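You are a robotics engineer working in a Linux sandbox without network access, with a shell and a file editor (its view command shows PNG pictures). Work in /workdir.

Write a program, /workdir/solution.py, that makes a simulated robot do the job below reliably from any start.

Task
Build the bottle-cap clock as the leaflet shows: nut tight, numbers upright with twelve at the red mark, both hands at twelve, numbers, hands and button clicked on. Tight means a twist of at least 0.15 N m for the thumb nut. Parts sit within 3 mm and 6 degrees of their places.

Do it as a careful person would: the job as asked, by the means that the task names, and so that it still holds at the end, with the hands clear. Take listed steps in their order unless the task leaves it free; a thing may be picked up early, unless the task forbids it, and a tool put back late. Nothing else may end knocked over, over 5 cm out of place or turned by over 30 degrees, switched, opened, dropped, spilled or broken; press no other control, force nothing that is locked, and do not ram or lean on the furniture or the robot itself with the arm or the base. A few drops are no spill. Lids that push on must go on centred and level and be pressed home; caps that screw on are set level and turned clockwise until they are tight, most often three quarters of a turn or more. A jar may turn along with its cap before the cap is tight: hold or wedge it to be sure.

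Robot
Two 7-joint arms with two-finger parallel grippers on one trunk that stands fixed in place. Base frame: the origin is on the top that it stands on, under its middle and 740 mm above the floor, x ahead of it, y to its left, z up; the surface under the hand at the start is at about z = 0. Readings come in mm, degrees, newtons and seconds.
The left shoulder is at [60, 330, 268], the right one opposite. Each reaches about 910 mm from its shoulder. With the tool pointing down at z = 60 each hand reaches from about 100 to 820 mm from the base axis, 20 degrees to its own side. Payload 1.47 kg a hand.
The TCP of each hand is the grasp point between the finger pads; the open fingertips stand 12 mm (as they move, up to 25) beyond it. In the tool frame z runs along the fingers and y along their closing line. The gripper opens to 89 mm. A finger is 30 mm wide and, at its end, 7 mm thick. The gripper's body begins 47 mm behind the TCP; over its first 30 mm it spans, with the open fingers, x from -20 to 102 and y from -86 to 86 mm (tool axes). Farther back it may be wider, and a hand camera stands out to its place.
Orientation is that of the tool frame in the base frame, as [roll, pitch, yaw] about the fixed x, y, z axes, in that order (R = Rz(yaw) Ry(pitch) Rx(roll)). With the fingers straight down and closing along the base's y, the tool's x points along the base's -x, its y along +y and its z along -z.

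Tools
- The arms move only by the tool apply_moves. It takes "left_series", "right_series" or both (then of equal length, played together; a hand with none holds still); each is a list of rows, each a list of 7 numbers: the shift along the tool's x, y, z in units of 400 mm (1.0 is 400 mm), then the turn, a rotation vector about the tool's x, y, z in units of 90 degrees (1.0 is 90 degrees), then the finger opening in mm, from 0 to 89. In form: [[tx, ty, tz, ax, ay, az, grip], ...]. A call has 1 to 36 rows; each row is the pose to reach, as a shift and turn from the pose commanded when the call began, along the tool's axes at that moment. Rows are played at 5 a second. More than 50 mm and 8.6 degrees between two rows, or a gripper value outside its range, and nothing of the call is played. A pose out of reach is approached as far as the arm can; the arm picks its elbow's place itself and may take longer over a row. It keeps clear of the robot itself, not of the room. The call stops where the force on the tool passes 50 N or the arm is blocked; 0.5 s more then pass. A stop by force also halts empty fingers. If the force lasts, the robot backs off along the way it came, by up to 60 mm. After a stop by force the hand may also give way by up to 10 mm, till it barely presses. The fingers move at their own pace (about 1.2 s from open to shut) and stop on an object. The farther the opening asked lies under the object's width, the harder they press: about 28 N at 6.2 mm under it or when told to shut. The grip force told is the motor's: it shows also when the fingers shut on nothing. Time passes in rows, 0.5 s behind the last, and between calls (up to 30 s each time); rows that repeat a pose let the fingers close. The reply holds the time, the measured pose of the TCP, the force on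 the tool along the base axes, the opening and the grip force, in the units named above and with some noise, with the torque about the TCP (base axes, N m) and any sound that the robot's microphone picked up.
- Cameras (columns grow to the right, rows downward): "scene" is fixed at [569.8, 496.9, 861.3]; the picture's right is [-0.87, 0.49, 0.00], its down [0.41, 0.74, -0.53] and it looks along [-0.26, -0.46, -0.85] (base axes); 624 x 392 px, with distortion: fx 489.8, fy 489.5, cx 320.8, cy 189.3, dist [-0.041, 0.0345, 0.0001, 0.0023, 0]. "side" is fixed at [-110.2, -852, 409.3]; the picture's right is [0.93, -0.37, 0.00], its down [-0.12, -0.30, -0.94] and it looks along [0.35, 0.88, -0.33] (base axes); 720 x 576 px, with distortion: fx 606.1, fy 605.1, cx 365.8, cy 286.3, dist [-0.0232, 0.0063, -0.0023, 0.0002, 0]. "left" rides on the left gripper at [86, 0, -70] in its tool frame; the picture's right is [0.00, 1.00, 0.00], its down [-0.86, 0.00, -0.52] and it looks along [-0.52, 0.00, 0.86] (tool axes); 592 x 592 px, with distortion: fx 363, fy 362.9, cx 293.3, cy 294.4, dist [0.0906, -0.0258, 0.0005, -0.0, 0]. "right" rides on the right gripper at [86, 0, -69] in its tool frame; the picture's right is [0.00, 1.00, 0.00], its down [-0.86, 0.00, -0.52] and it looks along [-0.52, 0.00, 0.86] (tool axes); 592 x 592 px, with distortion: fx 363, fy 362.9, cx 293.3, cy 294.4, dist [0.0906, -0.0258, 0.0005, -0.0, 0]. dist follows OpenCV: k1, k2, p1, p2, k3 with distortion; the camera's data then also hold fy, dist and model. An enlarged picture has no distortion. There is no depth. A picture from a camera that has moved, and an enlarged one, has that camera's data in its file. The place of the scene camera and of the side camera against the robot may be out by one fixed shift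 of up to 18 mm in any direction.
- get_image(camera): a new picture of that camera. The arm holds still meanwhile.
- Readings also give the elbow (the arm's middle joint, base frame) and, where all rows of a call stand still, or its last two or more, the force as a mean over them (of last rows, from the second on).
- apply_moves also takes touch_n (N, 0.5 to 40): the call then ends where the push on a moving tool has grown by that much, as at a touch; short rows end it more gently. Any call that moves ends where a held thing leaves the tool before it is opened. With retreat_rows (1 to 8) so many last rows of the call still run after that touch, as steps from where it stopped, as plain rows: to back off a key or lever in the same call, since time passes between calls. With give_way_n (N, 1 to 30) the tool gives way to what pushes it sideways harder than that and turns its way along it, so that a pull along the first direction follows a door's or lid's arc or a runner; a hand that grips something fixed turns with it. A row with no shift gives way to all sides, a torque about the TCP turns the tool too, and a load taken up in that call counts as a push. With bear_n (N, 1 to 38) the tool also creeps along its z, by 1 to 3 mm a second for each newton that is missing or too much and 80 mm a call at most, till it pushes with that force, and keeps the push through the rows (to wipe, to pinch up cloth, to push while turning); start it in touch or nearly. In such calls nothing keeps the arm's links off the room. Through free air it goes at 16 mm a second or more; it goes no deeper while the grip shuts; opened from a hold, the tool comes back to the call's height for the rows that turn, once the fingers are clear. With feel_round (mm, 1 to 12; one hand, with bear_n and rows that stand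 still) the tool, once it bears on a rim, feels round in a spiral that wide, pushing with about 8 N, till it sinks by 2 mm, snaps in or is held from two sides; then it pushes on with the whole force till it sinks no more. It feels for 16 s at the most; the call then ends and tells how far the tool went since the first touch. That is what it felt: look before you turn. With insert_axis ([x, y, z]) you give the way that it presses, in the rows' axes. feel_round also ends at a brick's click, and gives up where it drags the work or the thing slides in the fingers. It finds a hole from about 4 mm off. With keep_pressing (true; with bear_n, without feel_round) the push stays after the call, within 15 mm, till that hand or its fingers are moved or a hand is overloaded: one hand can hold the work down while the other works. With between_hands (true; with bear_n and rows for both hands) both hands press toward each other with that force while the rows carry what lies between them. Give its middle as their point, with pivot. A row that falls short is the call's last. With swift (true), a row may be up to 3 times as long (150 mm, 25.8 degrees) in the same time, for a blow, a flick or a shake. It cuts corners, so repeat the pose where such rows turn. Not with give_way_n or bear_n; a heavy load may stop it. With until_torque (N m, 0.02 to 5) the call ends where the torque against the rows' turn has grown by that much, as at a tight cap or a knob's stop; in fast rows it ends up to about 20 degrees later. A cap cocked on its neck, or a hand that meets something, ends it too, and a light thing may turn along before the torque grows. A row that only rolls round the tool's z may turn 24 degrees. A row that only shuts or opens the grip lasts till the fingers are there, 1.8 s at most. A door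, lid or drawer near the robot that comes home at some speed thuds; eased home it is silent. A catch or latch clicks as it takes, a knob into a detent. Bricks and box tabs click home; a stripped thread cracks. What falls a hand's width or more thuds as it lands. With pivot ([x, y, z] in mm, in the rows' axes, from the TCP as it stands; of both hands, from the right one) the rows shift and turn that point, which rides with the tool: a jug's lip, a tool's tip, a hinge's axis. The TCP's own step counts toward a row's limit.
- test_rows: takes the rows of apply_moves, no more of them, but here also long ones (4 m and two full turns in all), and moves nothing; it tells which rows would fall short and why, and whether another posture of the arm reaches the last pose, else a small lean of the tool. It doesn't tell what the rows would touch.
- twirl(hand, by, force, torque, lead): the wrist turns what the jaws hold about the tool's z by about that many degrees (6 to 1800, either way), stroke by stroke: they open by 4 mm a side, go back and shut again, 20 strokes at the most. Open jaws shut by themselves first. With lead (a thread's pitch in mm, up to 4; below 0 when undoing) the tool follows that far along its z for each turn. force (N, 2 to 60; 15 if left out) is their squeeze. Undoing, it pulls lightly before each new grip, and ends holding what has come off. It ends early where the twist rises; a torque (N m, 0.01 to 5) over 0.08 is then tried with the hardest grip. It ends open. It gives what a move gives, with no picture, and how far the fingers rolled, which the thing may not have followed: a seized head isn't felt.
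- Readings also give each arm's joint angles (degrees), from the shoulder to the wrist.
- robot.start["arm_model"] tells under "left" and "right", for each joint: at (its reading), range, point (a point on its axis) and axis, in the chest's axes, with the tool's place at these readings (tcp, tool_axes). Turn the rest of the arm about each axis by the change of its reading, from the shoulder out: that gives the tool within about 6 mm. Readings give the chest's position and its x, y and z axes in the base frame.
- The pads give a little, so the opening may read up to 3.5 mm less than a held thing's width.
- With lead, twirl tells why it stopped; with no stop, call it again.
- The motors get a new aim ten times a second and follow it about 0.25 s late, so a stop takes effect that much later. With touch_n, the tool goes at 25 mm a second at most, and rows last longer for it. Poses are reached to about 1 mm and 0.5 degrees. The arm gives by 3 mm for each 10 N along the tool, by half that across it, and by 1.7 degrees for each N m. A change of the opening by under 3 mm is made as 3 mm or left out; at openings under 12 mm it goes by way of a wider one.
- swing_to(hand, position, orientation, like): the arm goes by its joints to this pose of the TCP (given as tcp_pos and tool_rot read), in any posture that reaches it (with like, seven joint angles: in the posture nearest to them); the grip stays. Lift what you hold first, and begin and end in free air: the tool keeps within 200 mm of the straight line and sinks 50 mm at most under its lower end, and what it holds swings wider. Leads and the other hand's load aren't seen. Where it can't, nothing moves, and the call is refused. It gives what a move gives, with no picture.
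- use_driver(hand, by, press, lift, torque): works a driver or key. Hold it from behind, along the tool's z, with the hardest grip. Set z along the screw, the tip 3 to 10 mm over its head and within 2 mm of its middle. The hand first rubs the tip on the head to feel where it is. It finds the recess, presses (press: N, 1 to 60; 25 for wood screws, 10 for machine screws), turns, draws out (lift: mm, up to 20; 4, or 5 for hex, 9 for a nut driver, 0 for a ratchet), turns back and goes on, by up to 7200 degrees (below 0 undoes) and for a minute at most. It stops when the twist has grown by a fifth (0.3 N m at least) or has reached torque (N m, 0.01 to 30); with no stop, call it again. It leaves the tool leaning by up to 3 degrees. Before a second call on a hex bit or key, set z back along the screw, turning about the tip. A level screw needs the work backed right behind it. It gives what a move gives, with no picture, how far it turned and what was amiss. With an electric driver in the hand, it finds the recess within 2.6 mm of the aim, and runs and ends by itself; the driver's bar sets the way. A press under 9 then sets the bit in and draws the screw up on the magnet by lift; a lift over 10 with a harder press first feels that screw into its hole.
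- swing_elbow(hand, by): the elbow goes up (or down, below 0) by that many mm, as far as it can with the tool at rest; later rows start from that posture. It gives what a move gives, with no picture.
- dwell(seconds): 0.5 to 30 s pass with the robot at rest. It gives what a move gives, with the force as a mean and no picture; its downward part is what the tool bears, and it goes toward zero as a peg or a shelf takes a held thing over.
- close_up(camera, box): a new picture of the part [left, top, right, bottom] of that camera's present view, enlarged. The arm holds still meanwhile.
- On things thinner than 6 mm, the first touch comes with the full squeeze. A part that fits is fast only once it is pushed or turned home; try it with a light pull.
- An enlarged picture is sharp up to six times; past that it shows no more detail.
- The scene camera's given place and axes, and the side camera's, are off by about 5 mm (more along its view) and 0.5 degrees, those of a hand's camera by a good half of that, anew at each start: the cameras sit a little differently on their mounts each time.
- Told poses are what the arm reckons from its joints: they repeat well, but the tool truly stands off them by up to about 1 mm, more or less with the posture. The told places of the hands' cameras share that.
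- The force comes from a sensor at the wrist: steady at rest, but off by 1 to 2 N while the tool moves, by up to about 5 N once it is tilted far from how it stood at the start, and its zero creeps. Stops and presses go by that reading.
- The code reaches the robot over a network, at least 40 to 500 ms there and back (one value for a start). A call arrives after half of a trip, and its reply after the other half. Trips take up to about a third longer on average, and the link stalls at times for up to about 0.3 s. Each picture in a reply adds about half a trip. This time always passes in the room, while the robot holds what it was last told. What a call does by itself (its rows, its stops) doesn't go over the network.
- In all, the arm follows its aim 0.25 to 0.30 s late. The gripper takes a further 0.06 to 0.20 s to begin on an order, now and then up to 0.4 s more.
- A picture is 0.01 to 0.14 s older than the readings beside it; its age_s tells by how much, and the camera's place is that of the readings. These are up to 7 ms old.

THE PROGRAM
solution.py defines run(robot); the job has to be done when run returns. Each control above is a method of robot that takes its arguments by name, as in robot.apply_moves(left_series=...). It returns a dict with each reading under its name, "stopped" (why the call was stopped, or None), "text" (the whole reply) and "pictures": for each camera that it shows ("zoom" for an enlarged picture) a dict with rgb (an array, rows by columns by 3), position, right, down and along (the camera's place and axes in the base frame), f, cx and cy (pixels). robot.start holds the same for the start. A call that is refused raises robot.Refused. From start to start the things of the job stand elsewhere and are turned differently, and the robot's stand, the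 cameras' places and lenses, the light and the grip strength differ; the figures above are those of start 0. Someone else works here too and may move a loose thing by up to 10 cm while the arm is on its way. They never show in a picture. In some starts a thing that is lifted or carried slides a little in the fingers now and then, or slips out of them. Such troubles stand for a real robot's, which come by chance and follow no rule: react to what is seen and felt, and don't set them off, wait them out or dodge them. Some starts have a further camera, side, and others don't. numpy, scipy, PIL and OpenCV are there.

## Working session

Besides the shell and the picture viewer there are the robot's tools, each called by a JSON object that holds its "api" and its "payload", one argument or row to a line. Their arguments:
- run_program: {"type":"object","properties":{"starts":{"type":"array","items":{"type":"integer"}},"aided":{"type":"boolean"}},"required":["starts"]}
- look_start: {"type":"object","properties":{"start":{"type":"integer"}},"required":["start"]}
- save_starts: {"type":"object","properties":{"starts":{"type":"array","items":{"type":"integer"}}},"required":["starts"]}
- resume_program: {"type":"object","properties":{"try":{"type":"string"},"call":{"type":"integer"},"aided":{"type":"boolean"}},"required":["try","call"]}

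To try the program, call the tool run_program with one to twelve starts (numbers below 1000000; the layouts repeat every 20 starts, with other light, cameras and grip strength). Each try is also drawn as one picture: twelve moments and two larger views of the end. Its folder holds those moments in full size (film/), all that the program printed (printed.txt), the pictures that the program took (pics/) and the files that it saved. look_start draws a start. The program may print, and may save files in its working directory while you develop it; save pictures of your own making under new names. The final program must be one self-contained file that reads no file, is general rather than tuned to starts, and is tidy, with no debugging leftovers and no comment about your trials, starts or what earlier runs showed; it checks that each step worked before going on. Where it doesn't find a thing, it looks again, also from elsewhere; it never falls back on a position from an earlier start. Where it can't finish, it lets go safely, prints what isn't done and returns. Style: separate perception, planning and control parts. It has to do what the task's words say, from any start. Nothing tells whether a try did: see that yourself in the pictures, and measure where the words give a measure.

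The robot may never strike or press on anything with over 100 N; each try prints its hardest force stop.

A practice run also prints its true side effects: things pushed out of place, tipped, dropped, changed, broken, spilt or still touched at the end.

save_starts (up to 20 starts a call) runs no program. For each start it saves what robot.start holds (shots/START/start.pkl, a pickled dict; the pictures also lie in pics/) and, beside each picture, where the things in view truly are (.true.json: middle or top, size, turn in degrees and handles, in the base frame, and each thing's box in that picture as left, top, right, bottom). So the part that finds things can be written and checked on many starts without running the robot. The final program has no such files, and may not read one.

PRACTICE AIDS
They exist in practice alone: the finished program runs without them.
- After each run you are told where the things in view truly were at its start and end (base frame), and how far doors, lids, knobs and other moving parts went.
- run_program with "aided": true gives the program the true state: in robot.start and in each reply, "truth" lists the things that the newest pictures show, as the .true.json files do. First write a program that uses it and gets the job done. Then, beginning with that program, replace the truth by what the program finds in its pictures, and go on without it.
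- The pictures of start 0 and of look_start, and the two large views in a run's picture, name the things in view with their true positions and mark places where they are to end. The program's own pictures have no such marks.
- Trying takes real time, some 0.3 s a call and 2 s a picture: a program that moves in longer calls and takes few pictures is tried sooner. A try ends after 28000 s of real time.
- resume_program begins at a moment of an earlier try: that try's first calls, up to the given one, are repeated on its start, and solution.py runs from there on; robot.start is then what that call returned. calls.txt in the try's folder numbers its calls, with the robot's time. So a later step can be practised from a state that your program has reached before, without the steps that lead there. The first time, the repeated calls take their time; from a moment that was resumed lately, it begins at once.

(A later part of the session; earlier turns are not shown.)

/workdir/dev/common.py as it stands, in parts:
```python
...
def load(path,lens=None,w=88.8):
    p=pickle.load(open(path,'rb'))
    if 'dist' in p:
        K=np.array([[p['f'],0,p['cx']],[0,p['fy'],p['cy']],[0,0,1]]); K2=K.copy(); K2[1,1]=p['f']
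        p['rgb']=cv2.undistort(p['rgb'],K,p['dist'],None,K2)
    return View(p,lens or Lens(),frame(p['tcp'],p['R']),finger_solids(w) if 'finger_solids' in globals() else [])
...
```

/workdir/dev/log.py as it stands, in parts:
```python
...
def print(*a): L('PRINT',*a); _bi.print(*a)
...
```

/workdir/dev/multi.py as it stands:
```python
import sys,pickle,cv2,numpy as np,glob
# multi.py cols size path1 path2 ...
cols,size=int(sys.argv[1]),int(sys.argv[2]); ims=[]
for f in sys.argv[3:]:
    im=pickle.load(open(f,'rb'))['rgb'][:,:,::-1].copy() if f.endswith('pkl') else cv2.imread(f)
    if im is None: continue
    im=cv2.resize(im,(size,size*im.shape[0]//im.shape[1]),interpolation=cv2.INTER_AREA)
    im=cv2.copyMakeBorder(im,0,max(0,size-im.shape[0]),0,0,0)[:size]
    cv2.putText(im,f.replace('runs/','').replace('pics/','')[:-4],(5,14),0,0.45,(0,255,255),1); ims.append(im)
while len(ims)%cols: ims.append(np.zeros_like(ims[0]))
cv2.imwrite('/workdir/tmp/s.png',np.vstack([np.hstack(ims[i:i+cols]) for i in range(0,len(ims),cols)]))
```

```bash
cd /workdir && ls dev runs | head -150 && cat dev/log.py dev/common.py dev/show.sh dev/sum.sh dev/res.sh dev/ed.py
```

```text
dev:
base.py
build.sh
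common.py
e1.py
e2.py
e3.py
e4.py
e5.py
e6.py
ed.py
exp_press.py
exp_press2.py
exp_press3.py
exp_press4.py
exp_reach.py
exp_twist.py
f1.py
f2.py
f3.py
log.py
m1.py
m10.py
m11.py
m2.py
m3.py
m4.py
m5.py
m6.py
m7.py
m8.py
m9.py
multi.py
opt.json
planall.py
reblob.py
res.sh
sheet.py
show.sh
sum.sh
t0.py
t1.py
t2.py
t3.py
t4.py
t5.py
t6.py
t7.py
t_col.py
t_hand.py

runs:
002_start0
003_start0
004_start1
004_start10
004_start2
004_start3
004_start4
004_start5
004_start6
004_start7
004_start8
004_start9
005_start11
005_start12
005_start13
005_start14
005_start15
005_start16
005_start17
005_start18
005_start19
006_start0
007_start5
008_start5
009_start5
010_start5
011_start5
012_start5
013_start5
014_start5
015_start5
016_start5
017_start5
018_start5
019_start5
020_start5
021_start5
022_start5
023_start20
023_start23
023_start24
023_start26
023_start27
023_start37
024_start24
025_start40
025_start43
025_start46
025_start47
025_start48
025_start49
025_start52
025_start57
026_start43
027_start46
028_start46
029_start40
030_start40
031_start63
031_start66
031_start69
031_start70
031_start76
031_start77
032_start69
033_start69
034_start69
035_start69


# ---- development logging (not part of the final program) ----
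import pickle as _pk, time as _tm, traceback as _tb, os as _os, json as _js, builtins as _bi
_LOG=open('log.txt','a'); _N=[0]; _T0=_tm.time(); _CALLS=[0]; _LASTV=[None]
def L(*a):
    _bi.print(*[np.round(x,2).tolist() if isinstance(x,np.ndarray) else (round(float(x),2) if isinstance(x,(float,np.floating)) else x) for x in a],file=_LOG,flush=True)
def print(*a): L('PRINT',*a); _bi.print(*a)
def P6(p): return None if p is None else np.r_[place_of(p),yaw_of(p),tilt_of(p)]
def _wrap(owner,name):
    def deco(f):
        old=owner[name] if isinstance(owner,dict) else getattr(owner,name)
        def new(*a,**k): return f(old,*a,**k)
        if isinstance(owner,dict): owner[name]=new
        else: setattr(owner,name,new)
    return deco
_G=globals()
@_wrap(Arm,'note')
def _(old,self,reply):
    old(self,reply)
    extra=[l for l in reply['text'].split('\n') if not l.startswith(('left_','right_','chest','time_s')) and 'joints allow' not in l and l.strip() and not l.startswith('truth')]
    if reply is not self.robot.start: L('   ',self.side[0],'#%d'%_CALLS[0],reply['time_s'],np.r_[place_of(self.tool),yaw_of(self.tool),180-tilt_of(self.tool)].round(1),'w',self.width,'F',self.force,*[e.replace('; the commanded pose now lies on the row\'s line, as far along as the tool got','').replace('the force on the tool changed by as much as was asked','TOUCH')[:330] for e in extra])
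@_wrap(Arm,'look')
def _(old,self,point=None,size=None):
    v=old(self,point,size); _N[0]+=1; v.n=_N[0]
    _pk.dump(dict(rgb=v.rgb.astype(np.uint8),f=v.focal,cx=v.centre[0],cy=v.centre[1],position=v.told[:3,3],right=v.told[:3,0],down=v.told[:3,1],along=v.told[:3,2],tcp=place_of(v.tool),R=v.tool[:3,:3],w=self.width,offset=self.lens.offset,cast=self.lens.cast,side=self.side),open(f'v{v.n:03d}.pkl','wb'))
    L('    view',v.n,self.side[0],'#%d'%_CALLS[0]); _LASTV[0]=v
    return v
@_wrap(Arm,'rehearse')
def _(old,self,poses):
    r=old(self,poses)
    if 'fall short' in r: L('    cannot play',P6(poses[-1]),re.sub(r'row [0-9, ]+ \(|; it does with.*','',r.replace('\n',' '))[:200])
    return r
@_wrap(_G,'pose_in_fingers')
def _(old,view,part,guess,middle):
    _QUIET[0]=1
    try: pose,shown=old(view,part,guess,middle)
    finally: _QUIET[0]=0
    d=six_of(inverse(view.tool)@pose@inverse(guess)@view.tool); m=carry(inverse(view.tool),middle)
    L('  held' if length(d[3:])<3.5 else '  SLID',part.name,'v',view.n,P6(pose),'tool d',np.r_[carry(motion(d),m)-m,d[3:]],'shown',shown)
    SHOW(view,[(part.shape,pose)]+([(part.label,pose)] if part.label else []))
    return pose,shown
def SHOW(v,items,tag=''):
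    im=np.clip(v.rgb[:,:,::-1]*1.2,0,255).astype(np.uint8).copy()
    for shape,pose in items:
        for q in edges_in_sight(v,shape,pose,(),False)[1]: cv2.circle(im,(int(q[0]*16),int(q[1]*16)),14,(255,0,255),-1,cv2.LINE_AA,4)
    cv2.imwrite(f'o{getattr(v,"n",0):03d}{tag}.jpg',im)
_QUIET=[0]
@_wrap(_G,'refine')
def _(old,views,part,guess,spread,reach,others=()):
    pose,shown=old(views,part,guess,spread,reach,others)
    if not _QUIET[0]:
        L('  refine',part.name,'v',[getattr(v,'n',0) for v in views],P6(pose),'d',six_of(inverse(guess)@pose),'shown',shown)
        if len(views)==1: SHOW(views[0],[(part.shape,pose)]+([(part.label,pose)] if part.label else []))
    return pose,shown
@_wrap(_G,'pose_from_blobs')
def _(old,blobs,part,others):
    _QUIET[0]=1; t=_tm.process_time()
    try: pose=old(blobs,part,others)
    finally: _QUIET[0]=0
    L('  blobs',part.name,[b.view.n for b in blobs],P6(pose),'cpu',_tm.process_time()-t)
    for b in blobs: SHOW(b.view,[(part.shape,pose)] if pose is not None else [])
    return pose
@_wrap(_G,'agreement')
def _(old,views,shape,pose,paint=None,others=()):
    r=old(views,shape,pose,paint,others)
    name={id(CRADLE.shape):'cradle',id(DIAL.shape):'dial',id(SHAFT):'shaft'}.get(id(shape))
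    if name and not _QUIET[0]:
        L('  agree',name,[getattr(v,'n',0) for v in views],P6(pose),r)
        for v in views: SHOW(v,[(shape,pose)])
    return r
@_wrap(_G,'calibrate')
def _(old,views,*a):
    r=old(views,*a); L('  lens',six_of(views[0].lens.offset),views[0].lens.cast); return r
@_wrap(_G,'find_large')
def _(old,views,thing,*a):
    r=old(views,thing,*a); L('  large',thing.name,P6(r)); return r
@_wrap(_G,'read_tray')
def _(old,view,tray,caps):
    r=old(view,tray,caps); L('  tray',P6(tray),{c.number:P6(p).round().tolist()[:4] for c,p in r.items()}); SHOW(view,[(TRAY.shape,tray)]+[(c.label,p) for c,p in r.items()]); return r
@_wrap(Handler,'plan')
def _(old,self,part,*a):
    t=_tm.process_time(); r=old(self,part,*a); s=self.bench.poses[part]
    tl=lambda p: np.r_[place_of(p),yaw_of(p),180-tilt_of(p)].round(1)
    L('  plan',part.name,*(('L' if r.chain.foot[1]>0 else 'R','grasp',tl(s@r.grasp),'to',tl(r.target@r.grasp),'part',P6(r.target),'room',r.room,'hold',place_of(inverse(r.grasp))) if r else ('NONE',)),'cpu',_tm.process_time()-t); return r
@_wrap(Builder,'offset')
def _(old,self,part):
    r=old(self,part)
    if r[0]<20: L('  offset',part.name,np.array(r))
    return r
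for _n in ('take','insert','tighten','aim','touch_top','press_home','confirm','let_go','search','locate','set_down','check_load','measure_shaft','look_over'):
    if hasattr(Builder,_n):
        @_wrap(Builder,_n)
        def _(old,self,*a,_n=_n):
            L(' >',_n,*[x.name if isinstance(x,Thing) else x for x in a if isinstance(x,Thing) or (isinstance(x,np.ndarray) and x.ndim==1)]); return old(self,*a)
class _Proxy:
    def __init__(s,robot): s._r=robot; s.start=robot.start; s.Refused=robot.Refused
    def __getattr__(s,name):
        f=getattr(s._r,name)
        def call(**k):
            _CALLS[0]+=1
            try: s.last=f(**k)
            except s.Refused as e: L('    REFUSED',name,str(e)[:300]); raise
            return s.last
        return call
def _kit(): return {t.name:t for t in (CRADLE,STRIP,TRAY,*LEAFLET)}
class _Pk(_pk.Pickler):
    def persistent_id(s,o):
        if isinstance(o,Thing): return o.name
        if isinstance(o,_Proxy): return '@robot'
def _save(b,i):
    for v in b.overviews: v._paints={}
    _Pk(open(f'state{i:02d}.pkl','wb')).dump(dict(b=b.__dict__,i=i,calls=_CALLS[0]))
def _load(path,robot):
    class U(_pk.Unpickler):
        def persistent_load(s,k): return robot if k=='@robot' else _kit()[k]
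        def find_class(s,m,n): return _G[n] if n in _G and isinstance(_G[n],type) and not m.startswith(('numpy','scipy')) else super().find_class(m,n)
    return U(open(path,'rb')).load()
class _Pk2(_Pk):
    def reducer_override(s,o):
        if isinstance(o,type) and _G.get(o.__name__) is o and o.__module__==Arm.__module__: return (_bi.eval,('__KIT__["%s"]'%o.__name__,))
        return NotImplemented
_bi.__KIT__=_G; _Pk=_Pk2
_STATE=[None]; _OPT=_js.load(open('/workdir/dev/opt.json')) if _os.path.exists('/workdir/dev/opt.json') else {}
@_wrap(Builder,'__init__')
def _(old,self,robot):
    if 'left' in robot.start.get('pictures',{}): return old(self,robot)
    st=_STATE[0]=_load(_OPT['resume'],robot); self.__dict__.update(st['b']); _CALLS[0]=st['calls']
    for k,v in _OPT.get('attrs',{}).items(): self.__dict__.setdefault(k,eval(v))
@_wrap(Builder,'steps')
def _(old,self):
    for i,step in enumerate(old(self)):
        if _STATE[0] and i<_STATE[0]['i']: continue
        if i>=_OPT.get('stop',99): return
        L('STEP',i,getattr(step,'__name__',None) or step.args[0].name,'after call',_CALLS[0],'real',round(_tm.time()-_T0))
        try: _save(self,i)
        except Exception: L(_tb.format_exc())
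        yield step
@_wrap(_G,'run')
def _(old,robot):
    try: old(_Proxy(robot))
    except Exception: L(_tb.format_exc()); _bi.print(_tb.format_exc()[-600:])
    L('real',_tm.time()-_T0,'calls',_CALLS[0],'views',_N[0])
@_wrap(Builder,'__init__')
def _(old,self,robot):
    old(self,robot)
    for k,v in list(self.last_seen.items()):
        if np.shape(v)==(3,): self.last_seen[k]=frame(v)
@_wrap(_G,'hand_on_shaft')
def _(old,view,part,seat,others):
    _QUIET[0]=1
    try: pose,shown=old(view,part,seat,others)
    finally: _QUIET[0]=0
    L('  onshaft',part.name,'v',view.n,P6(inverse(seat)@pose),'shown',shown); SHOW(view,[(part.shape,pose)])
    return pose,shown
import sys,glob,pickle,copy,json,os
for _f in sorted(glob.glob('/workdir/src/p*.py')): exec(compile(open(_f).read(),_f,'exec'),globals())
np.set_printoptions(precision=2,suppress=True,linewidth=170)
def load(path,lens=None,w=88.8):
    p=pickle.load(open(path,'rb'))
    if 'dist' in p:
        K=np.array([[p['f'],0,p['cx']],[0,p['fy'],p['cy']],[0,0,1]]); K2=K.copy(); K2[1,1]=p['f']
        p['rgb']=cv2.undistort(p['rgb'],K,p['dist'],None,K2)
    return View(p,lens or Lens(),frame(p['tcp'],p['R']),finger_solids(w) if 'finger_solids' in globals() else [])
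def overlay(view,items,crop=None,size=592,gain=1.2):
    im=np.clip(view.rgb[:,:,::-1]*gain,0,255).astype(np.uint8)
    x0,y0,s=0,0,592
    if crop is not None:
        c=view.project(crop[0]); s=int(crop[1]*view.scale(crop[0])); x0,y0=int(c[0]-s/2),int(c[1]-s/2)
    k=size/s
    im=cv2.warpAffine(im,np.array([[k,0,-k*x0],[0,k,-k*y0]]),(size,size),flags=cv2.INTER_LINEAR)
    for shape,pose in items:
        idx,px,_=edges_in_sight(view,shape,pose,(),False)
        for q in (px-(x0,y0))*k: cv2.circle(im,(int(q[0]*16),int(q[1]*16)),12,(255,0,255),-1,cv2.LINE_AA,4)
    return im
def tile(ims,cols,out='/workdir/tmp/s.png'):
    ims=list(ims)
    while len(ims)%cols: ims.append(np.zeros_like(ims[0]))
    cv2.imwrite(out,np.vstack([np.hstack(ims[i:i+cols]) for i in range(0,len(ims),cols)]))
def label(im,t): cv2.putText(im,t,(4,14),0,0.45,(0,255,255),1); return im
from scipy.spatial import cKDTree
def dims_fit(build,dims,V,pose,spread,reaches=(2,1.5,1,0.7,0.5,0.4,0.3),lens=False,sig=1.0,name=''):
    keys=list(dims); dims=dict(dims); sp=np.r_[spread,[sig]*len(keys),np.array([4,4,4,.5,.5,.5])*lens]
    for r in reaches:
        S=build(**dims); G=[]
        for k in keys:
            S2=build(**{**dims,k:dims[k]+1e-3}); d,i=cKDTree(S2.points).query(S.points)
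            G.append((S2.points[i]-S.points)/1e-3*(d<0.01)[:,None])
        G=np.array(G).reshape(len(keys),len(S.points),3); tree=cKDTree(S.points); M=[]
        for v in V:
            e=match_edges(v,S,pose,r); i=tree.query(e.points)[1]; P0=e.points.copy()
            def misses(t,e=e,g=G[:,i],P0=P0):
                pts=P0+np.tensordot(t[6:-6],g,1)
                px=e.view.pixels_of(carry(inverse(e.view.pose@motion(t[-6:]))@pose@motion(t[:6]),pts))
                return np.sum((px-e.targets)*e.normals,1)/e.scale
            e.misses=misses; M.append(e)
        t=adjust(M,lambda t,v:t,np.zeros(len(sp)),sp,max(r/2,1/M[0].scale))
        pose=pose@motion(t[:6])
        for k,d in zip(keys,t[6:-6]): dims[k]+=d
        if lens: V[0].lens.offset=V[0].lens.offset@motion(t[-6:])
    S=build(**dims)
    print(name,six_of(pose),{k:round(float(v),2) for k,v in dims.items()},'agree',round(agreement(V,S,pose),2),six_of(V[0].lens.offset) if lens else '')
    return S,pose
def V(run,n,lens=None):
    path=glob.glob(f'/workdir/runs/{run}*')[0]+f'/v{n:03d}.pkl'; p=pickle.load(open(path,'rb'))
    v=load(path,lens or Lens(p['offset'],p['cast']),p['w']); v.n=n; return v
def P6(p): return None if p is None else np.r_[place_of(p),yaw_of(p),tilt_of(p)]
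def state(run,i):
    import builtins; builtins.__KIT__=globals(); kit={t.name:t for t in (CRADLE,STRIP,TRAY,*LEAFLET)}
    class U(pickle.Unpickler):
        def persistent_load(s,k): return kit.get(k)
    b=Builder.__new__(Builder); b.__dict__.update(U(open(glob.glob(f'/workdir/runs/{run}*')[0]+f'/state{i:02d}.pkl','rb')).load()['b']); return b
def misfit(view,shape,pose,others=(),size=592,gain=1.3):
    im=np.clip(255*(view.rgb[:,:,::-1]/255)**(1/gain),0,255).astype(np.uint8).copy()
    e=match_edges(view,shape,pose,0.6,None,others); ok=(np.abs(e.misses(inverse(view.pose)@pose))<max(0.3,1.5/e.scale))&(e.weights>0.1)
    for q,o,w in zip(view.project(carry(pose,e.points)),ok,e.weights): cv2.circle(im,(int(q[0]*16),int(q[1]*16)),18,(0,255,0) if o else (0,0,255) if w>0.1 else (255,0,0),-1,cv2.LINE_AA,4)
    return label(cv2.resize(im,(size,size),interpolation=cv2.INTER_AREA),'%.2f'%ok.mean())
#!/bin/bash
# show.sh run [from-step [to-step]] : log without motion lines (unless they have extras)
f=$(ls -d /workdir/runs/$1*)/log.txt
awk -v a=${2:-0} -v b=${3:-99} '/^STEP/{s=$2} s>=a&&s<=b' $f | grep -v -E '^    view|cannot play|^  offset' | grep -vP '^    [lr] #.*\]$' | cut -c1-${W:-230}
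#!/bin/bash
# sum.sh run : one line per notable event
for d in /workdir/runs/$1*; do echo "== $(basename $d) $(grep '^real' $d/log.txt | cut -c1-50) last: $(grep ^STEP $d/log.txt | tail -1 | cut -c1-28)"
awk '/^STEP/{s=$2" "$3" "$4} /PRINT|SLID|Traceback|Error|REFUSED|heard: [^s]|> search/{print "  ["s"] "$0}' $d/log.txt | grep -v 'search movement$\|search board$\|clock is built' | sed 's/ after\]/]/; s/PRINT //' | cut -c1-${W:-170} | uniq | head -${N:-14}; done
#!/bin/bash
# res.sh run step [stop] : prepare a resume; prints the try and call
d=$(ls -d /workdir/runs/$1*); s=$(printf %02d $2)
echo "{\"resume\":\"$d/state$s.pkl\",\"stop\":${3:-99}}" > /workdir/dev/opt.json
/workdir/dev/build.sh dev/log.py; basename $d; grep "^STEP $2 " $d/log.txt
def sub(path,old,new,count=1):
    path='/workdir/src/'+[f for f in __import__('os').listdir('/workdir/src') if f.startswith(path)][0]
    s=open(path).read(); assert s.count(old)>=1,(path,old); assert count!=1 or s.count(old)==1,('ambiguous',path,old); open(path,'w').write(s.replace(old,new))
def between(path,start,end,new):
    path='/workdir/src/'+[f for f in __import__('os').listdir('/workdir/src') if f.startswith(path)][0]
    s=open(path).read(); assert s.count(start)==1,(start,s.count(start)); a=s.index(start); b=s.index(end,a+len(start)) if end else len(s); open(path,'w').write(s[:a]+new+s[b:])
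```

```bash
cd /workdir && echo '{}' > dev/opt.json; awk '/^STEP/{s=$2} s==2' runs/031_start76/log.txt | grep -v '^    view' | cut -c1-200 | head -70
```

```text
STEP 2 board after call 103 real 109
 > search board
  large board [431.46, 433.92, 35.0, 19.29, 0.0]
    l #105 173.6 [463.3, 402.8, 251.9, -44.3, 0.2] w 88.7 F [-0.2, -0.5, 0.0]
    l #108 180.8 [442.9, 476.8, 252.1, 75.2, 0.2] w 88.7 F [-0.1, -0.7, 0.1]
  agree dial [23, 24] [430.15, 441.34, 35.45, 18.59, 0.33] 0.73
  plan board L grasp [413.9, 361.0, 66.3, -11.4, 0.0] to [302.4, 29.2, 59.4, -30.5, 0.3] part [343.87, 99.81, 28.29, -0.5, 0.31] room 8.0 hold [0.0, -82.0, 30.81] cpu 0.53
 > measure_shaft
    l #113 187.6 [320.6, 97.8, 118.2, 5.9, 0.1] w 88.7 F [-0.4, -0.5, 0.6]
    l #116 191.6 [342.0, 123.5, 118.1, -84.0, 0.1] w 88.7 F [-0.1, -0.6, 0.5]
  agree cradle [27] [344.92, 100.18, -0.1, -0.6, 0.1] 0.82
  agree shaft [25, 26] [344.27, 100.56, 11.86, -0.13, 0.69] 0.73
 > take board
    l #120 195.7 [414.1, 360.9, 136.1, -11.6, 0.2] w 34.1 F [0.0, -0.7, 0.2]
  agree dial [28] [430.94, 441.75, 35.33, 18.64, 0.0] 0.84
  refine board v [28] [430.94, 441.75, 35.33, 18.64, 0.0] d [0.88, 0.13, -0.12, 0.0, 0.0, 0.05] shown 0.84
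    l #122 197.2 [415.0, 361.2, 86.1, -11.1, 0.1] w 34.1 F [-0.3, -0.4, 0.3]
    l #123 199.2 [415.3, 361.1, 66.1, -11.1, 0.1] w 34.1 F [-0.2, 0.0, 0.4]
    l #124 201.2 [415.4, 361.1, 66.2, -11.4, 0.0] w 25.1 F [-0.2, -0.3, 0.6]
    l #125 202.5 [415.1, 361.0, 80.3, -11.4, 0.1] w 25.1 F [-0.1, -0.1, -1.6]
 > insert board
    l #127 207.4 [303.0, 28.6, 130.5, -30.4, 0.3] w 25.1 F [0.0, -0.4, -1.2]
 > check_load
  agree dial [29] [344.06, 99.72, 99.49, -0.3, 0.32] 0.86
  agree dial [29] [345.83, 97.91, 100.06, 0.27, 0.78] 0.32
  agree dial [29] [342.0, 100.93, 99.38, -0.6, 0.89] 0.37
  agree dial [29] [344.01, 99.74, 99.29, -0.28, 0.45] 0.87
  agree dial [29] [344.13, 99.7, 99.76, -0.33, 0.14] 0.86
  agree dial [29] [345.31, 98.97, 112.39, -0.95, 8.44] 0.47
  agree dial [29] [341.89, 97.63, 86.58, -0.44, 9.71] 0.33
  agree dial [29] [345.1, 98.96, 99.06, -0.07, 7.47] 0.36
  agree dial [29] [342.34, 100.53, 99.4, 0.66, 8.53] 0.38
  agree dial [29] [354.26, 92.58, 99.37, -9.03, 0.59] 0.24
  agree dial [29] [332.38, 105.31, 99.34, 8.82, 0.48] 0.22
  held board v 29 [344.06, 99.72, 99.49, -0.3, 0.32] tool d [0.18, -0.09, -0.2, -0.1, 0.01, -0.37] shown 0.86
    l #129 210.5 [302.7, 28.6, 101.7, -30.9, 0.2] w 25.1 F [-0.2, -0.3, -1.2]
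    l #130 217.0 [303.2, 28.4, 62.0, -30.9, 0.2] w 25.1 F [0.2, -0.4, -1.7] stopped in row 29 (left hand): TOUCH
    l #131 219.6 [302.9, 29.1, 104.9, -30.9, 0.2] w 25.1 F [0.1, -0.5, -1.4]
 > check_load
  agree dial [30] [344.65, 100.42, 73.67, -0.62, 1.08] 0.89
  agree dial [30] [345.93, 99.15, 73.14, 0.4, 2.52] 0.34
  agree dial [30] [342.65, 101.64, 73.54, -0.98, 0.14] 0.36
  agree dial [30] [344.61, 100.45, 73.51, -0.6, 1.16] 0.88
  agree dial [30] [344.69, 100.41, 73.81, -0.64, 1.03] 0.89
  agree dial [30] [346.14, 99.56, 86.65, -1.35, 8.4] 0.51
  agree dial [30] [342.05, 98.75, 60.81, -0.75, 9.19] 0.33
  agree dial [30] [345.92, 99.44, 73.31, -0.6, 6.8] 0.37
  agree dial [30] [343.03, 101.19, 73.39, 0.2, 7.99] 0.41
  agree dial [30] [355.26, 92.95, 73.39, -9.7, 1.34] 0.26
  agree dial [30] [332.78, 106.05, 73.64, 8.77, 1.32] 0.22
  held board v 30 [344.65, 100.42, 73.67, -0.62, 1.08] tool d [0.17, -0.34, 0.13, -0.58, -0.92, -0.17] shown 0.89
    l #133 221.7 [302.2, 28.8, 103.0, -30.9, 0.9] w 25.1 F [0.3, -0.3, -1.4]
    l #134 228.3 [302.8, 29.3, 62.1, -30.9, 0.9] w 25.1 F [0.7, -0.2, -1.5] stopped in row 30 (left hand): TOUCH
    l #135 230.9 [301.9, 28.7, 104.7, -30.9, 0.9] w 25.1 F [-0.2, -0.5, -1.7]
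 > check_load
  agree dial [31] [343.65, 100.2, 73.35, -0.54, 1.11] 0.88
  agree dial [31] [345.06, 99.24, 72.49, 0.44, 2.7] 0.31
  agree dial [31] [341.38, 101.48, 72.91, -0.59, 0.27] 0.4
  agree dial [31] [343.6, 100.22, 73.16, -0.52, 1.2] 0.88
  agree dial [31] [343.76, 100.21, 73.94, -0.59, 1.04] 0.81
  agree dial [31] [344.29, 100.58, 85.81, -0.5, 8.01] 0.46
  agree dial [31] [341.84, 98.02, 60.52, -0.97, 9.42] 0.31
  agree dial [31] [346.36, 98.6, 73.34, -1.44, 7.13] 0.49
  agree dial [31] [342.01, 100.95, 73.18, 0.25, 7.86] 0.4
  agree dial [31] [354.25, 92.77, 73.24, -9.45, 1.11] 0.26
  agree dial [31] [331.35, 106.02, 72.46, 8.84, 1.66] 0.23
  held board v 31 [343.65, 100.2, 73.35, -0.54, 1.11] tool d [-0.29, -0.05, 0.01, -0.38, -0.81, -0.08] shown 0.88
    l #137 233.0 [303.0, 28.8, 102.7, -30.8, 1.9] w 25.1 F [-0.3, -0.3, -1.6]
    l #138 239.7 [303.0, 28.9, 61.6, -30.8, 2.0] w 25.1 F [-0.1, -0.3, -1.1] stopped in row 30 (left hand): TOUCH
    l #139 242.3 [302.5, 28.5, 104.8, -30.8, 1.9] w 25.1 F [-0.1, -0.4, -1.7]
```

```bash
cd /workdir && for r in runs/02[35]_* runs/031_*; do echo $r; awk '/^STEP/{s=$2} s==2' $r/log.txt | grep -A12 '> insert' | grep -E 'TOUCH|held|SLID' | cut -c1-150 | head -3;  awk '/^STEP/{s=$2} s==2' $r/log.txt | grep offset | tail -1; done
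```

```text
runs/023_start20
runs/023_start23
runs/023_start24
    l #153 263.1 [346.3, 182.3, 62.4, -0.2, 0.7] w 25.6 F [0.2, 0.0, -1.3] stopped in row 30 (left hand): TOUCH
  offset board [0.21, 0.96, 0.14, 0.05]
runs/023_start26
runs/023_start27
runs/023_start37
runs/025_start40
  offset board [0.11, 0.79, 0.18, 0.31]
runs/025_start43
  held board v 24 [347.14, 148.13, 100.89, -1.29, 0.58] tool d [0.03, 0.08, -0.27, -0.22, 0.04, 0.31] shown 0.9
    l #89 181.5 [303.7, 78.2, 60.5, -30.8, 0.4] w 25.1 F [0.3, 0.1, -1.6] stopped in row 30 (left hand): TOUCH
  offset board [0.58, -0.37, 0.34, 0.12]
runs/025_start46
runs/025_start47
  offset board [0.07, 0.44, 0.17, -0.25]
runs/025_start48
  offset board [0.31, 0.46, 0.13, 0.07]
runs/025_start49
  offset board [0.78, -0.18, 0.19, -0.02]
runs/025_start52
  offset board [0.76, 0.52, 0.17, 0.09]
runs/025_start57
  offset board [0.15, 0.48, 0.08, 0.22]
runs/031_start63
  offset board [0.94, 0.19, 0.18, 0.06]
runs/031_start66
  offset board [0.67, 0.39, 0.01, 0.03]
runs/031_start69
  offset board [0.6, 0.16, 0.1, 0.05]
runs/031_start70
  offset board [0.9, 0.64, 0.21, -0.15]
runs/031_start76
  offset board [1.93, 2.97, 0.97, 0.32]
runs/031_start77
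  offset board [0.17, 0.44, 0.02, 0.29]
```

```bash
cd /workdir && awk '/^STEP/{s=$2} s==2' runs/031_start76/log.txt | grep -v '^    view\|agree dial' | cut -c1-170 | sed -n 28,70p
```

```text
    l #133 221.7 [302.2, 28.8, 103.0, -30.9, 0.9] w 25.1 F [0.3, -0.3, -1.4]
    l #134 228.3 [302.8, 29.3, 62.1, -30.9, 0.9] w 25.1 F [0.7, -0.2, -1.5] stopped in row 30 (left hand): TOUCH
    l #135 230.9 [301.9, 28.7, 104.7, -30.9, 0.9] w 25.1 F [-0.2, -0.5, -1.7]
 > check_load
  held board v 31 [343.65, 100.2, 73.35, -0.54, 1.11] tool d [-0.29, -0.05, 0.01, -0.38, -0.81, -0.08] shown 0.88
    l #137 233.0 [303.0, 28.8, 102.7, -30.8, 1.9] w 25.1 F [-0.3, -0.3, -1.6]
    l #138 239.7 [303.0, 28.9, 61.6, -30.8, 2.0] w 25.1 F [-0.1, -0.3, -1.1] stopped in row 30 (left hand): TOUCH
    l #139 242.3 [302.5, 28.5, 104.8, -30.8, 1.9] w 25.1 F [-0.1, -0.4, -1.7]
 > check_load
  held board v 32 [344.25, 100.02, 73.64, -0.33, 0.84] tool d [-0.13, 0.18, 0.2, -0.13, -0.81, -0.1] shown 0.88
    l #141 244.3 [302.0, 29.7, 102.8, -30.8, 2.5] w 25.1 F [-0.2, -0.4, -1.5]
    l #142 251.2 [302.5, 29.8, 60.0, -30.9, 3.0] w 25.1 F [-0.6, -0.5, -1.2] stopped in row 30 (left hand): TOUCH
    l #143 252.5 [302.5, 29.9, 60.0, -30.9, 3.1] w 29.4 F [-0.2, -0.5, 0.2]
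 > confirm board
    l #144 254.3 [301.6, 28.4, 130.4, -31.0, 2.6] w 29.4 F [-0.4, -0.2, 0.2]
  refine board v [33] [344.39, 101.13, 30.6, -0.21, 1.12] d [-0.52, -0.11, 1.05, 0.88, 0.38, 0.2] shown 0.84
  offset board [1.09, 2.7, 1.17, 0.39]
PRINT Setback: the board is 1.1 mm aside, 2.7 mm high and turned by 0 degrees.
 > let_go
    l #146 255.8 [301.6, 28.5, 130.2, -31.0, 2.6] w 29.4 F [-0.4, -0.2, 0.2]
    l #148 257.8 [300.9, 29.1, 259.7, -31.1, 0.3] w 29.4 F [-0.1, -0.3, 0.0]
    l #149 259.0 [301.2, 29.1, 280.2, -51.5, 0.3] w 29.4 F [0.0, -0.6, 0.1]
    l #150 260.1 [301.1, 29.1, 280.0, -51.4, 0.3] w 29.4 F [0.0, -0.6, 0.2]
  offset board [1.09, 2.7, 1.17, 0.39]
 > confirm board
    l #151 261.2 [301.2, 29.1, 280.0, -51.4, 0.3] w 29.4 F [0.1, -0.5, 0.2]
    l #153 267.0 [372.7, 112.2, 218.3, 21.2, 0.1] w 88.7 F [-0.1, -0.4, 0.4]
  refine board v [34] [343.0, 101.02, 30.88, -0.26, 0.93] d [-1.39, -0.11, 0.28, -0.22, 0.13, -0.06] shown 0.87
  offset board [1.77, 2.98, 0.97, 0.34]
PRINT Setback: the board is 1.8 mm aside, 3.0 mm high and turned by 0 degrees.
 > let_go
    l #155 268.4 [372.7, 112.2, 218.4, 21.1, 0.1] w 88.7 F [-0.1, -0.4, 0.3]
    l #157 270.2 [372.2, 112.7, 259.7, 21.1, 0.1] w 88.7 F [0.1, -0.4, -0.1]
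    l #158 272.1 [372.1, 112.5, 279.7, -34.7, 0.1] w 88.7 F [-0.2, -0.7, 0.1]
    l #159 273.2 [372.0, 112.5, 279.6, -34.8, 0.1] w 88.7 F [-0.1, -0.7, 0.0]
  offset board [1.77, 2.98, 0.97, 0.34]
 > confirm board
    l #160 274.3 [372.0, 112.5, 279.6, -34.7, 0.1] w 88.7 F [-0.1, -0.6, 0.1]
    l #162 277.3 [371.7, 111.7, 218.4, 21.1, 0.1] w 88.7 F [-0.1, -0.4, 0.6]
  refine board v [35] [342.85, 101.13, 30.84, -0.26, 0.93] d [-0.15, 0.11, -0.04, 0.0, -0.01, 0.0] shown 0.87
  offset board [1.96, 2.94, 0.97, 0.34]
PRINT Setback: the board is 2.0 mm aside, 2.9 mm high and turned by 0 degrees.
 > let_go
```

```bash
cd /workdir && python3 dev/multi.py 2 600 runs/031_start76/o028.jpg runs/031_start76/o029.jpg runs/031_start76/o030.jpg runs/031_start76/o031.jpg; ls runs/031_start76 | head -20; ls runs/031_start76/film
```

```text
calls.txt
film
film.png
log.txt
o006.jpg
o007.jpg
o008.jpg
o009.jpg
o010.jpg
o011.jpg
o012.jpg
o013.jpg
o014.jpg
o016.jpg
o017.jpg
o018.jpg
o019.jpg
o020.jpg
o021.jpg
o022.jpg
00_0s.png
01_21s.png
02_46s.png
03_65s.png
04_87s.png
05_104s.png
06_135s.png
07_161s.png
08_199s.png
09_240s.png
10_298s.png
11_339s.png
```

View /workdir/tmp/s.png

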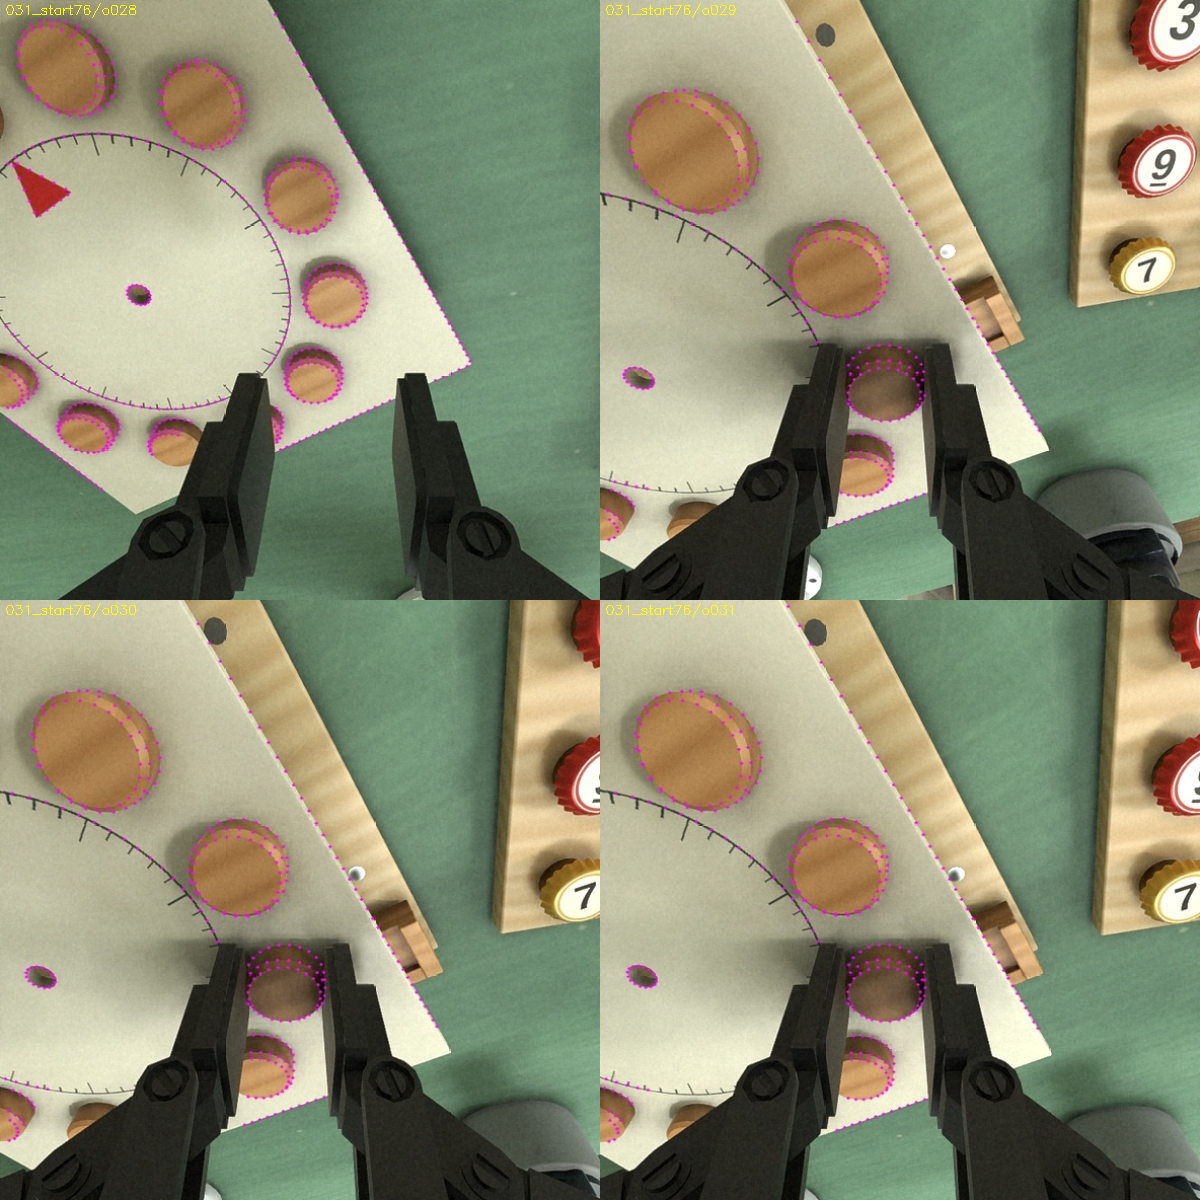

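```bash
cd /workdir && ls shots | head -30; python3 - <<'E'
import json,glob
for s in range(20):
    names={}
    for f in glob.glob(f'shots/{s}/pics/*.true.json')+glob.glob(f'shots/{s}/*.true.json'):
        d=json.load(open(f))
        for t in (d if isinstance(d,list) else d.get('things',d)):
            n=t['name']
            if not n.startswith(('cap','number')): names[n]=t.get('middle') or t.get('top'), t.get('size')
    print(s,{k:[round(x) for x in v[0]] for k,v in names.items() if 'cap' not in k})
E
```

```text
0
1
10
11
12
13
14
15
16
17
18
19
2
3
4
5
6
7
8
9Traceback (most recent call last):
  File "<stdin>", line 9, in <module>
TypeError: 'NoneType' object is not iterable
```

```bash
cd /workdir && for r in runs/02[35]_* runs/031_*; do awk '/^STEP/{s=$2} s==1' $r/log.txt | grep offset | tail -1; done; ls shots/0 shots/0/pics
```

```text
  offset movement [0.43, -0.23, 0.66, -1.18]
  offset movement [0.71, 0.93, 0.06, -0.26]
  offset movement [0.68, -0.14, 0.93, -0.07]
  offset movement [0.58, -0.38, 0.67, 0.17]
  offset movement [0.81, 0.16, 0.69, -0.15]
  offset movement [0.47, 0.18, 0.39, 0.11]
  offset movement [0.29, -0.06, 0.46, 0.33]
  offset movement [0.65, -0.03, 0.48, 0.2]
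  offset movement [0.63, 0.14, 0.82, -0.29]
  offset movement [0.32, -0.52, 0.58, -0.09]
  offset movement [0.39, 0.38, 0.49, 0.19]
  offset movement [0.55, 0.17, 0.54, -0.01]
  offset movement [0.4, -0.59, 0.66, 0.37]
  offset movement [0.46, 0.22, 0.05, -0.23]
shots/0:
pics
start.pkl

shots/0/pics:
000_left.json
000_left.png
000_left.true.json
000_right.json
000_right.png
000_right.true.json
000_scene.json
000_scene.png
000_scene.true.json
000_side.json
000_side.png
000_side.true.json
```

```bash
cd /workdir && head -c 900 shots/0/pics/000_scene.true.json; python3 dev/multi.py 3 520 $(for s in 10 3 7 12 16 19; do echo shots/$s/pics/000_scene.png; done)
```

```text
{"time_s": 0.0, "things": [{"name": "clock movement", "centre": [99.0, 153.0, 29.0], "size": [56.0, 80.0, 58.0], "yaw": -100.0, "tilt": 0, "foot_top_z": [0.0, 58.0], "box": [420, 177, 465, 210]}, {"name": "clock face board", "centre": [394.0, 296.0, 42.0], "size": [210.0, 210.0, 14.0], "yaw": -98.0, "tilt": 0, "foot_top_z": [35.0, 49.0], "box": [274, 248, 440, 394]}, {"name": "steel washer", "centre": [445.0, -140.0, 21.0], "size": [24.0, 24.0, 2.0], "yaw": -90.0, "tilt": 0, "foot_top_z": [20.0, 22.0], "box": [217, 152, 229, 162]}, {"name": "number cap", "centre": [184.0, -187.0, 26.0], "size": [32.0, 32.0, 6.0], "yaw": -58.0, "tilt": 0, "foot_top_z": [23.0, 29.0], "box": [313, 90, 328, 101]}, {"name": "number cap", "centre": [202.0, -236.0, 26.0], "size": [32.0, 32.0, 6.0], "yaw": -95.0, "tilt": 0, "foot_top_z": [23.0, 29.0], "box": [296, 80, 310, 91]}, {"name": "number cap", "centre": 
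```

View /workdir/tmp/s.png

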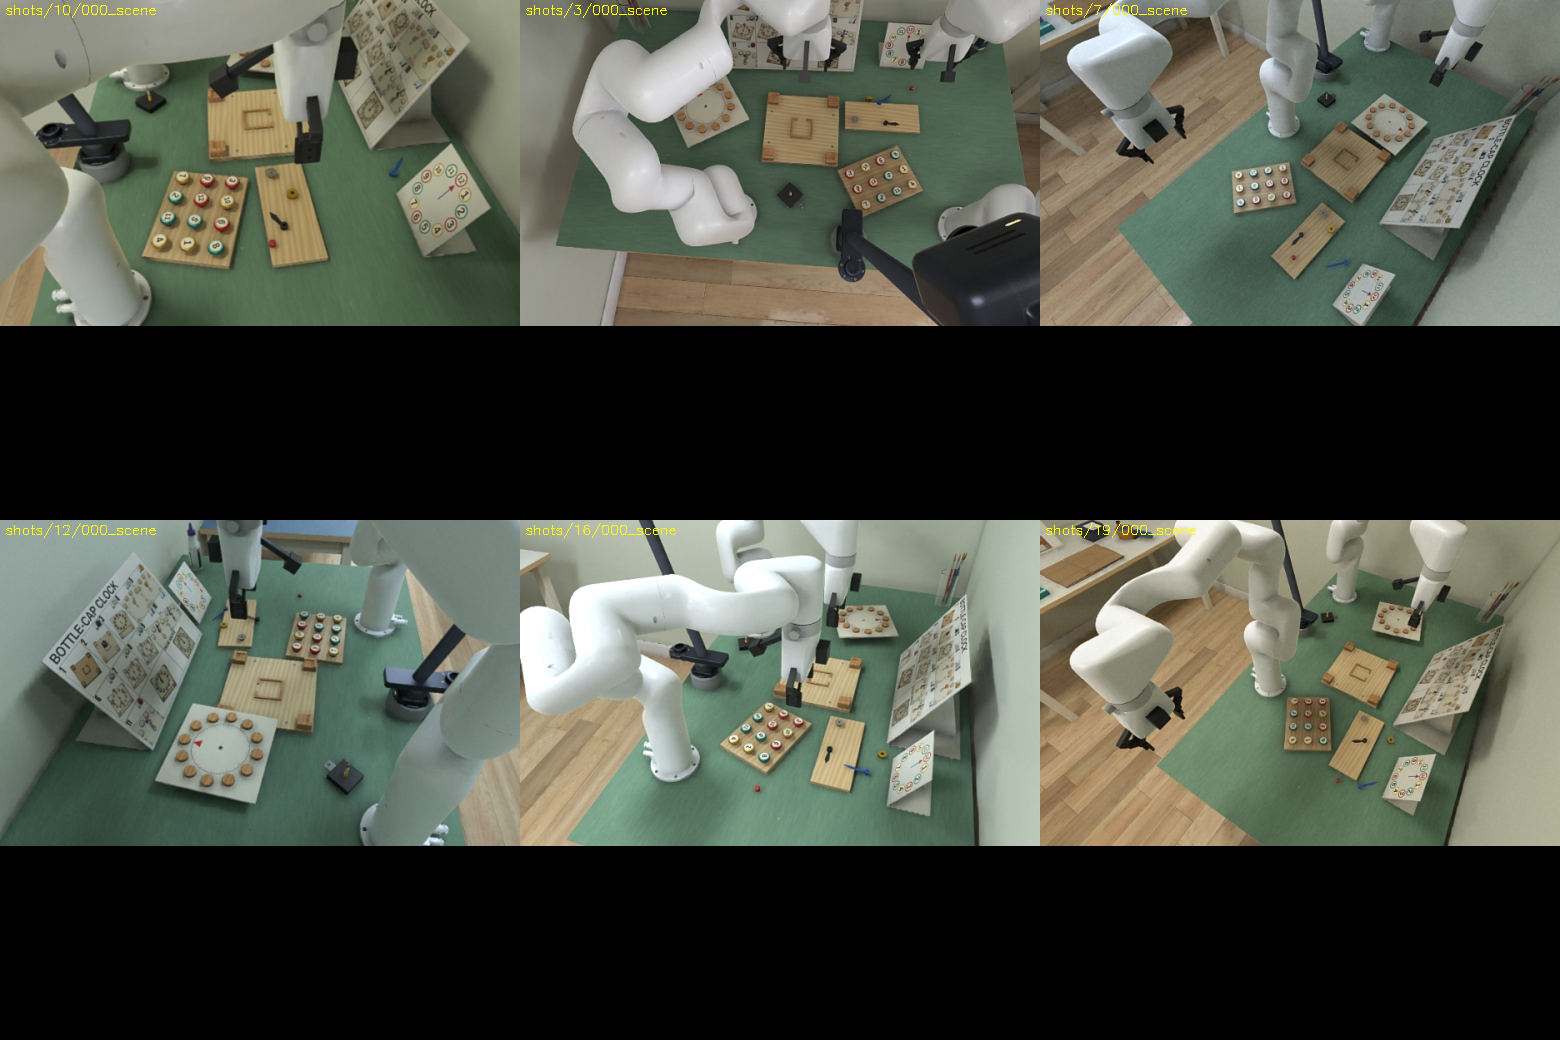

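```bash
cd /workdir && python3 - <<'E'
import json,glob,collections
R=collections.defaultdict(list)
for s in range(20):
    names={}
    for f in glob.glob(f'shots/{s}/pics/*.true.json'):
        for t in json.load(open(f))['things']:
            if 'centre' in t: names[t['name']]=t
    for k,t in names.items(): R[k].append((s,*map(round,t['centre']),t['size']))
for k,v in R.items():
    xs=[a[1] for a in v]; ys=[a[2] for a in v]
    print(k,len(v),'x',min(xs),max(xs),'y',min(ys),max(ys),v[0][-1])
E
```

```text
clock movement 20 x 61 215 y -107 521 [56.0, 80.0, 58.0]
clock face board 20 x 314 450 y -72 469 [210.0, 210.0, 14.0]
steel washer 20 x 355 457 y -515 31 [24.0, 24.0, 2.0]
number cap 20 x 185 361 y -669 -85 [32.0, 32.0, 6.0]
thumb nut 20 x 391 575 y -539 87 [23.0, 23.0, 9.0]
```

```bash
cd /workdir && W=190 dev/show.sh 031_start70 1 1 | head -50; python3 dev/multi.py 3 520 runs/031_start70/o01[1-6].jpg
```

```text
STEP 1 movement after call 18 real 19
 > search movement
 > locate movement [78.16, 214.86, 4.0]
  lens [-2.96, -0.48, -1.72, -0.04, -0.21, 0.32] [-0.03, -0.02]
  agree cradle [6, 7, 8, 9, 10] [344.35, 100.5, 0.0, -0.25, 0.06] 0.85
  blobs movement [11, 13, 12] None cpu 4.71
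  blobs movement [11, 13] [144.34, 220.9, -0.66, -28.02, 0.57] cpu 3.06
  refine movement v [11, 13, 12] [145.02, 220.98, -0.26, -27.95, 0.0] d [0.56, 0.39, 0.4, 0.0, 0.0, 0.07] shown 0.89
  plan movement L grasp [147.2, 219.8, 31.8, -28.0, 20.0] to [346.8, 100.5, 44.1, -0.3, 20.0] part [344.34, 100.51, 12.0, -0.25, 0.06] room 8.0 hold [8.68, -0.0, 30.97] cpu 0.99
 > take movement
  refine movement v [14] [143.67, 221.39, -0.24, -27.77, 0.0] d [-1.38, -0.27, 0.02, 0.0, 0.0, 0.18] shown 0.77
 > insert movement
 > check_load
  held movement v 15 [344.98, 101.18, 30.88, -0.99, 0.21] tool d [0.24, -0.68, 0.03, 0.24, 0.38, 0.43] shown 0.75
  agree cradle [16] [344.31, 100.4, 0.06, -0.08, 0.1] 0.86
    l #59 106.2 [346.9, 99.5, 48.8, 0.1, 20.2] w 56.0 F [-0.2, 0.2, 0.5] stopped in row 4 (left hand): TOUCH
 > check_load
  held movement v 17 [344.11, 100.27, 21.31, -0.12, 0.15] tool d [0.02, -0.13, -0.28, 0.07, -0.3, 0.11] shown 0.74
    l #63 110.4 [346.7, 99.7, 48.9, 0.1, 20.2] w 56.0 F [-0.2, 0.3, 0.7] stopped in row 5 (left hand): TOUCH
 > check_load
  held movement v 18 [344.2, 100.18, 21.09, -0.15, 0.14] tool d [0.15, -0.01, -0.23, 0.03, 0.09, 0.02] shown 0.76
    l #67 114.6 [347.3, 100.4, 48.8, 0.1, 20.2] w 56.0 F [-0.1, 0.0, 0.4] stopped in row 4 (left hand): TOUCH
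 > check_load
  held movement v 19 [345.02, 100.99, 21.08, -0.18, 0.15] tool d [0.21, -0.11, -0.07, 0.01, -0.0, 0.03] shown 0.73
    l #71 118.9 [346.5, 101.0, 48.9, 0.1, 20.2] w 56.0 F [-0.3, 0.6, 0.5] stopped in row 4 (left hand): TOUCH
 > check_load
  held movement v 20 [344.06, 101.72, 20.39, -0.18, 0.18] tool d [-0.04, 0.07, 0.32, 0.01, -0.04, 0.0] shown 0.73
    l #75 123.1 [346.1, 100.1, 49.0, 0.1, 20.2] w 56.0 F [-0.3, 0.3, 0.5] stopped in row 4 (left hand): TOUCH
 > check_load
  held movement v 21 [343.72, 100.48, 20.7, -0.13, 0.16] tool d [-0.27, 0.04, -0.02, -0.01, 0.02, -0.06] shown 0.73
    l #79 127.3 [347.0, 99.1, 49.0, 0.1, 20.2] w 56.0 F [-0.2, 0.5, 0.4] stopped in row 4 (left hand): TOUCH
 > check_load
  held movement v 22 [344.62, 99.56, 21.11, -0.14, 0.17] tool d [0.12, 0.11, 0.05, -0.03, 0.01, 0.02] shown 0.74
    l #83 131.5 [347.5, 101.3, 48.7, 0.1, 20.2] w 56.0 F [-0.3, 0.4, 0.7] stopped in row 4 (left hand): TOUCH
 > check_load
  held movement v 23 [345.05, 101.76, 21.67, -0.08, 0.18] tool d [-0.28, 0.2, -0.19, -0.03, -0.11, -0.05] shown 0.75
    l #87 135.5 [345.8, 101.4, 49.0, 0.1, 20.2] w 56.0 F [0.0, 0.1, 0.3] stopped in row 3 (left hand): TOUCH
 > check_load
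  held movement v 24 [343.09, 101.91, 20.6, -0.09, 0.25] tool d [0.11, -0.16, 0.04, -0.01, 0.03, 0.01] shown 0.74
    l #91 139.5 [345.9, 99.1, 48.9, 0.1, 20.2] w 56.0 F [-0.2, 0.4, 0.3] stopped in row 3 (left hand): TOUCH
 > check_load
  held movement v 25 [343.68, 99.75, 20.81, -0.13, 0.29] tool d [0.09, -0.13, -0.05, 0.03, -0.05, 0.03] shown 0.74
    l #95 143.6 [347.5, 99.4, 48.7, 0.1, 20.2] w 56.0 F [-0.2, 0.0, 0.1] stopped in row 4 (left hand): TOUCH
 > check_load
  held movement v 26 [345.34, 99.89, 20.88, -0.15, 0.35] tool d [-0.09, -0.24, -0.06, 0.0, -0.16, 0.02] shown 0.72
PRINT Setback: the movement catches above its seat.
 > let_go
 > set_down
    l #102 155.2 [145.2, 218.9, 32.3, -27.2, 19.7] w 56.0 F [0.3, -0.1, 0.2] stopped in row 12 (left hand): TOUCH
 > search movement
```

```bash
cd /workdir && python3 dev/multi.py 3 500 runs/031_start70/o01[1-5].jpg runs/031_start70/o017.jpg
```

```text
(no output)
```

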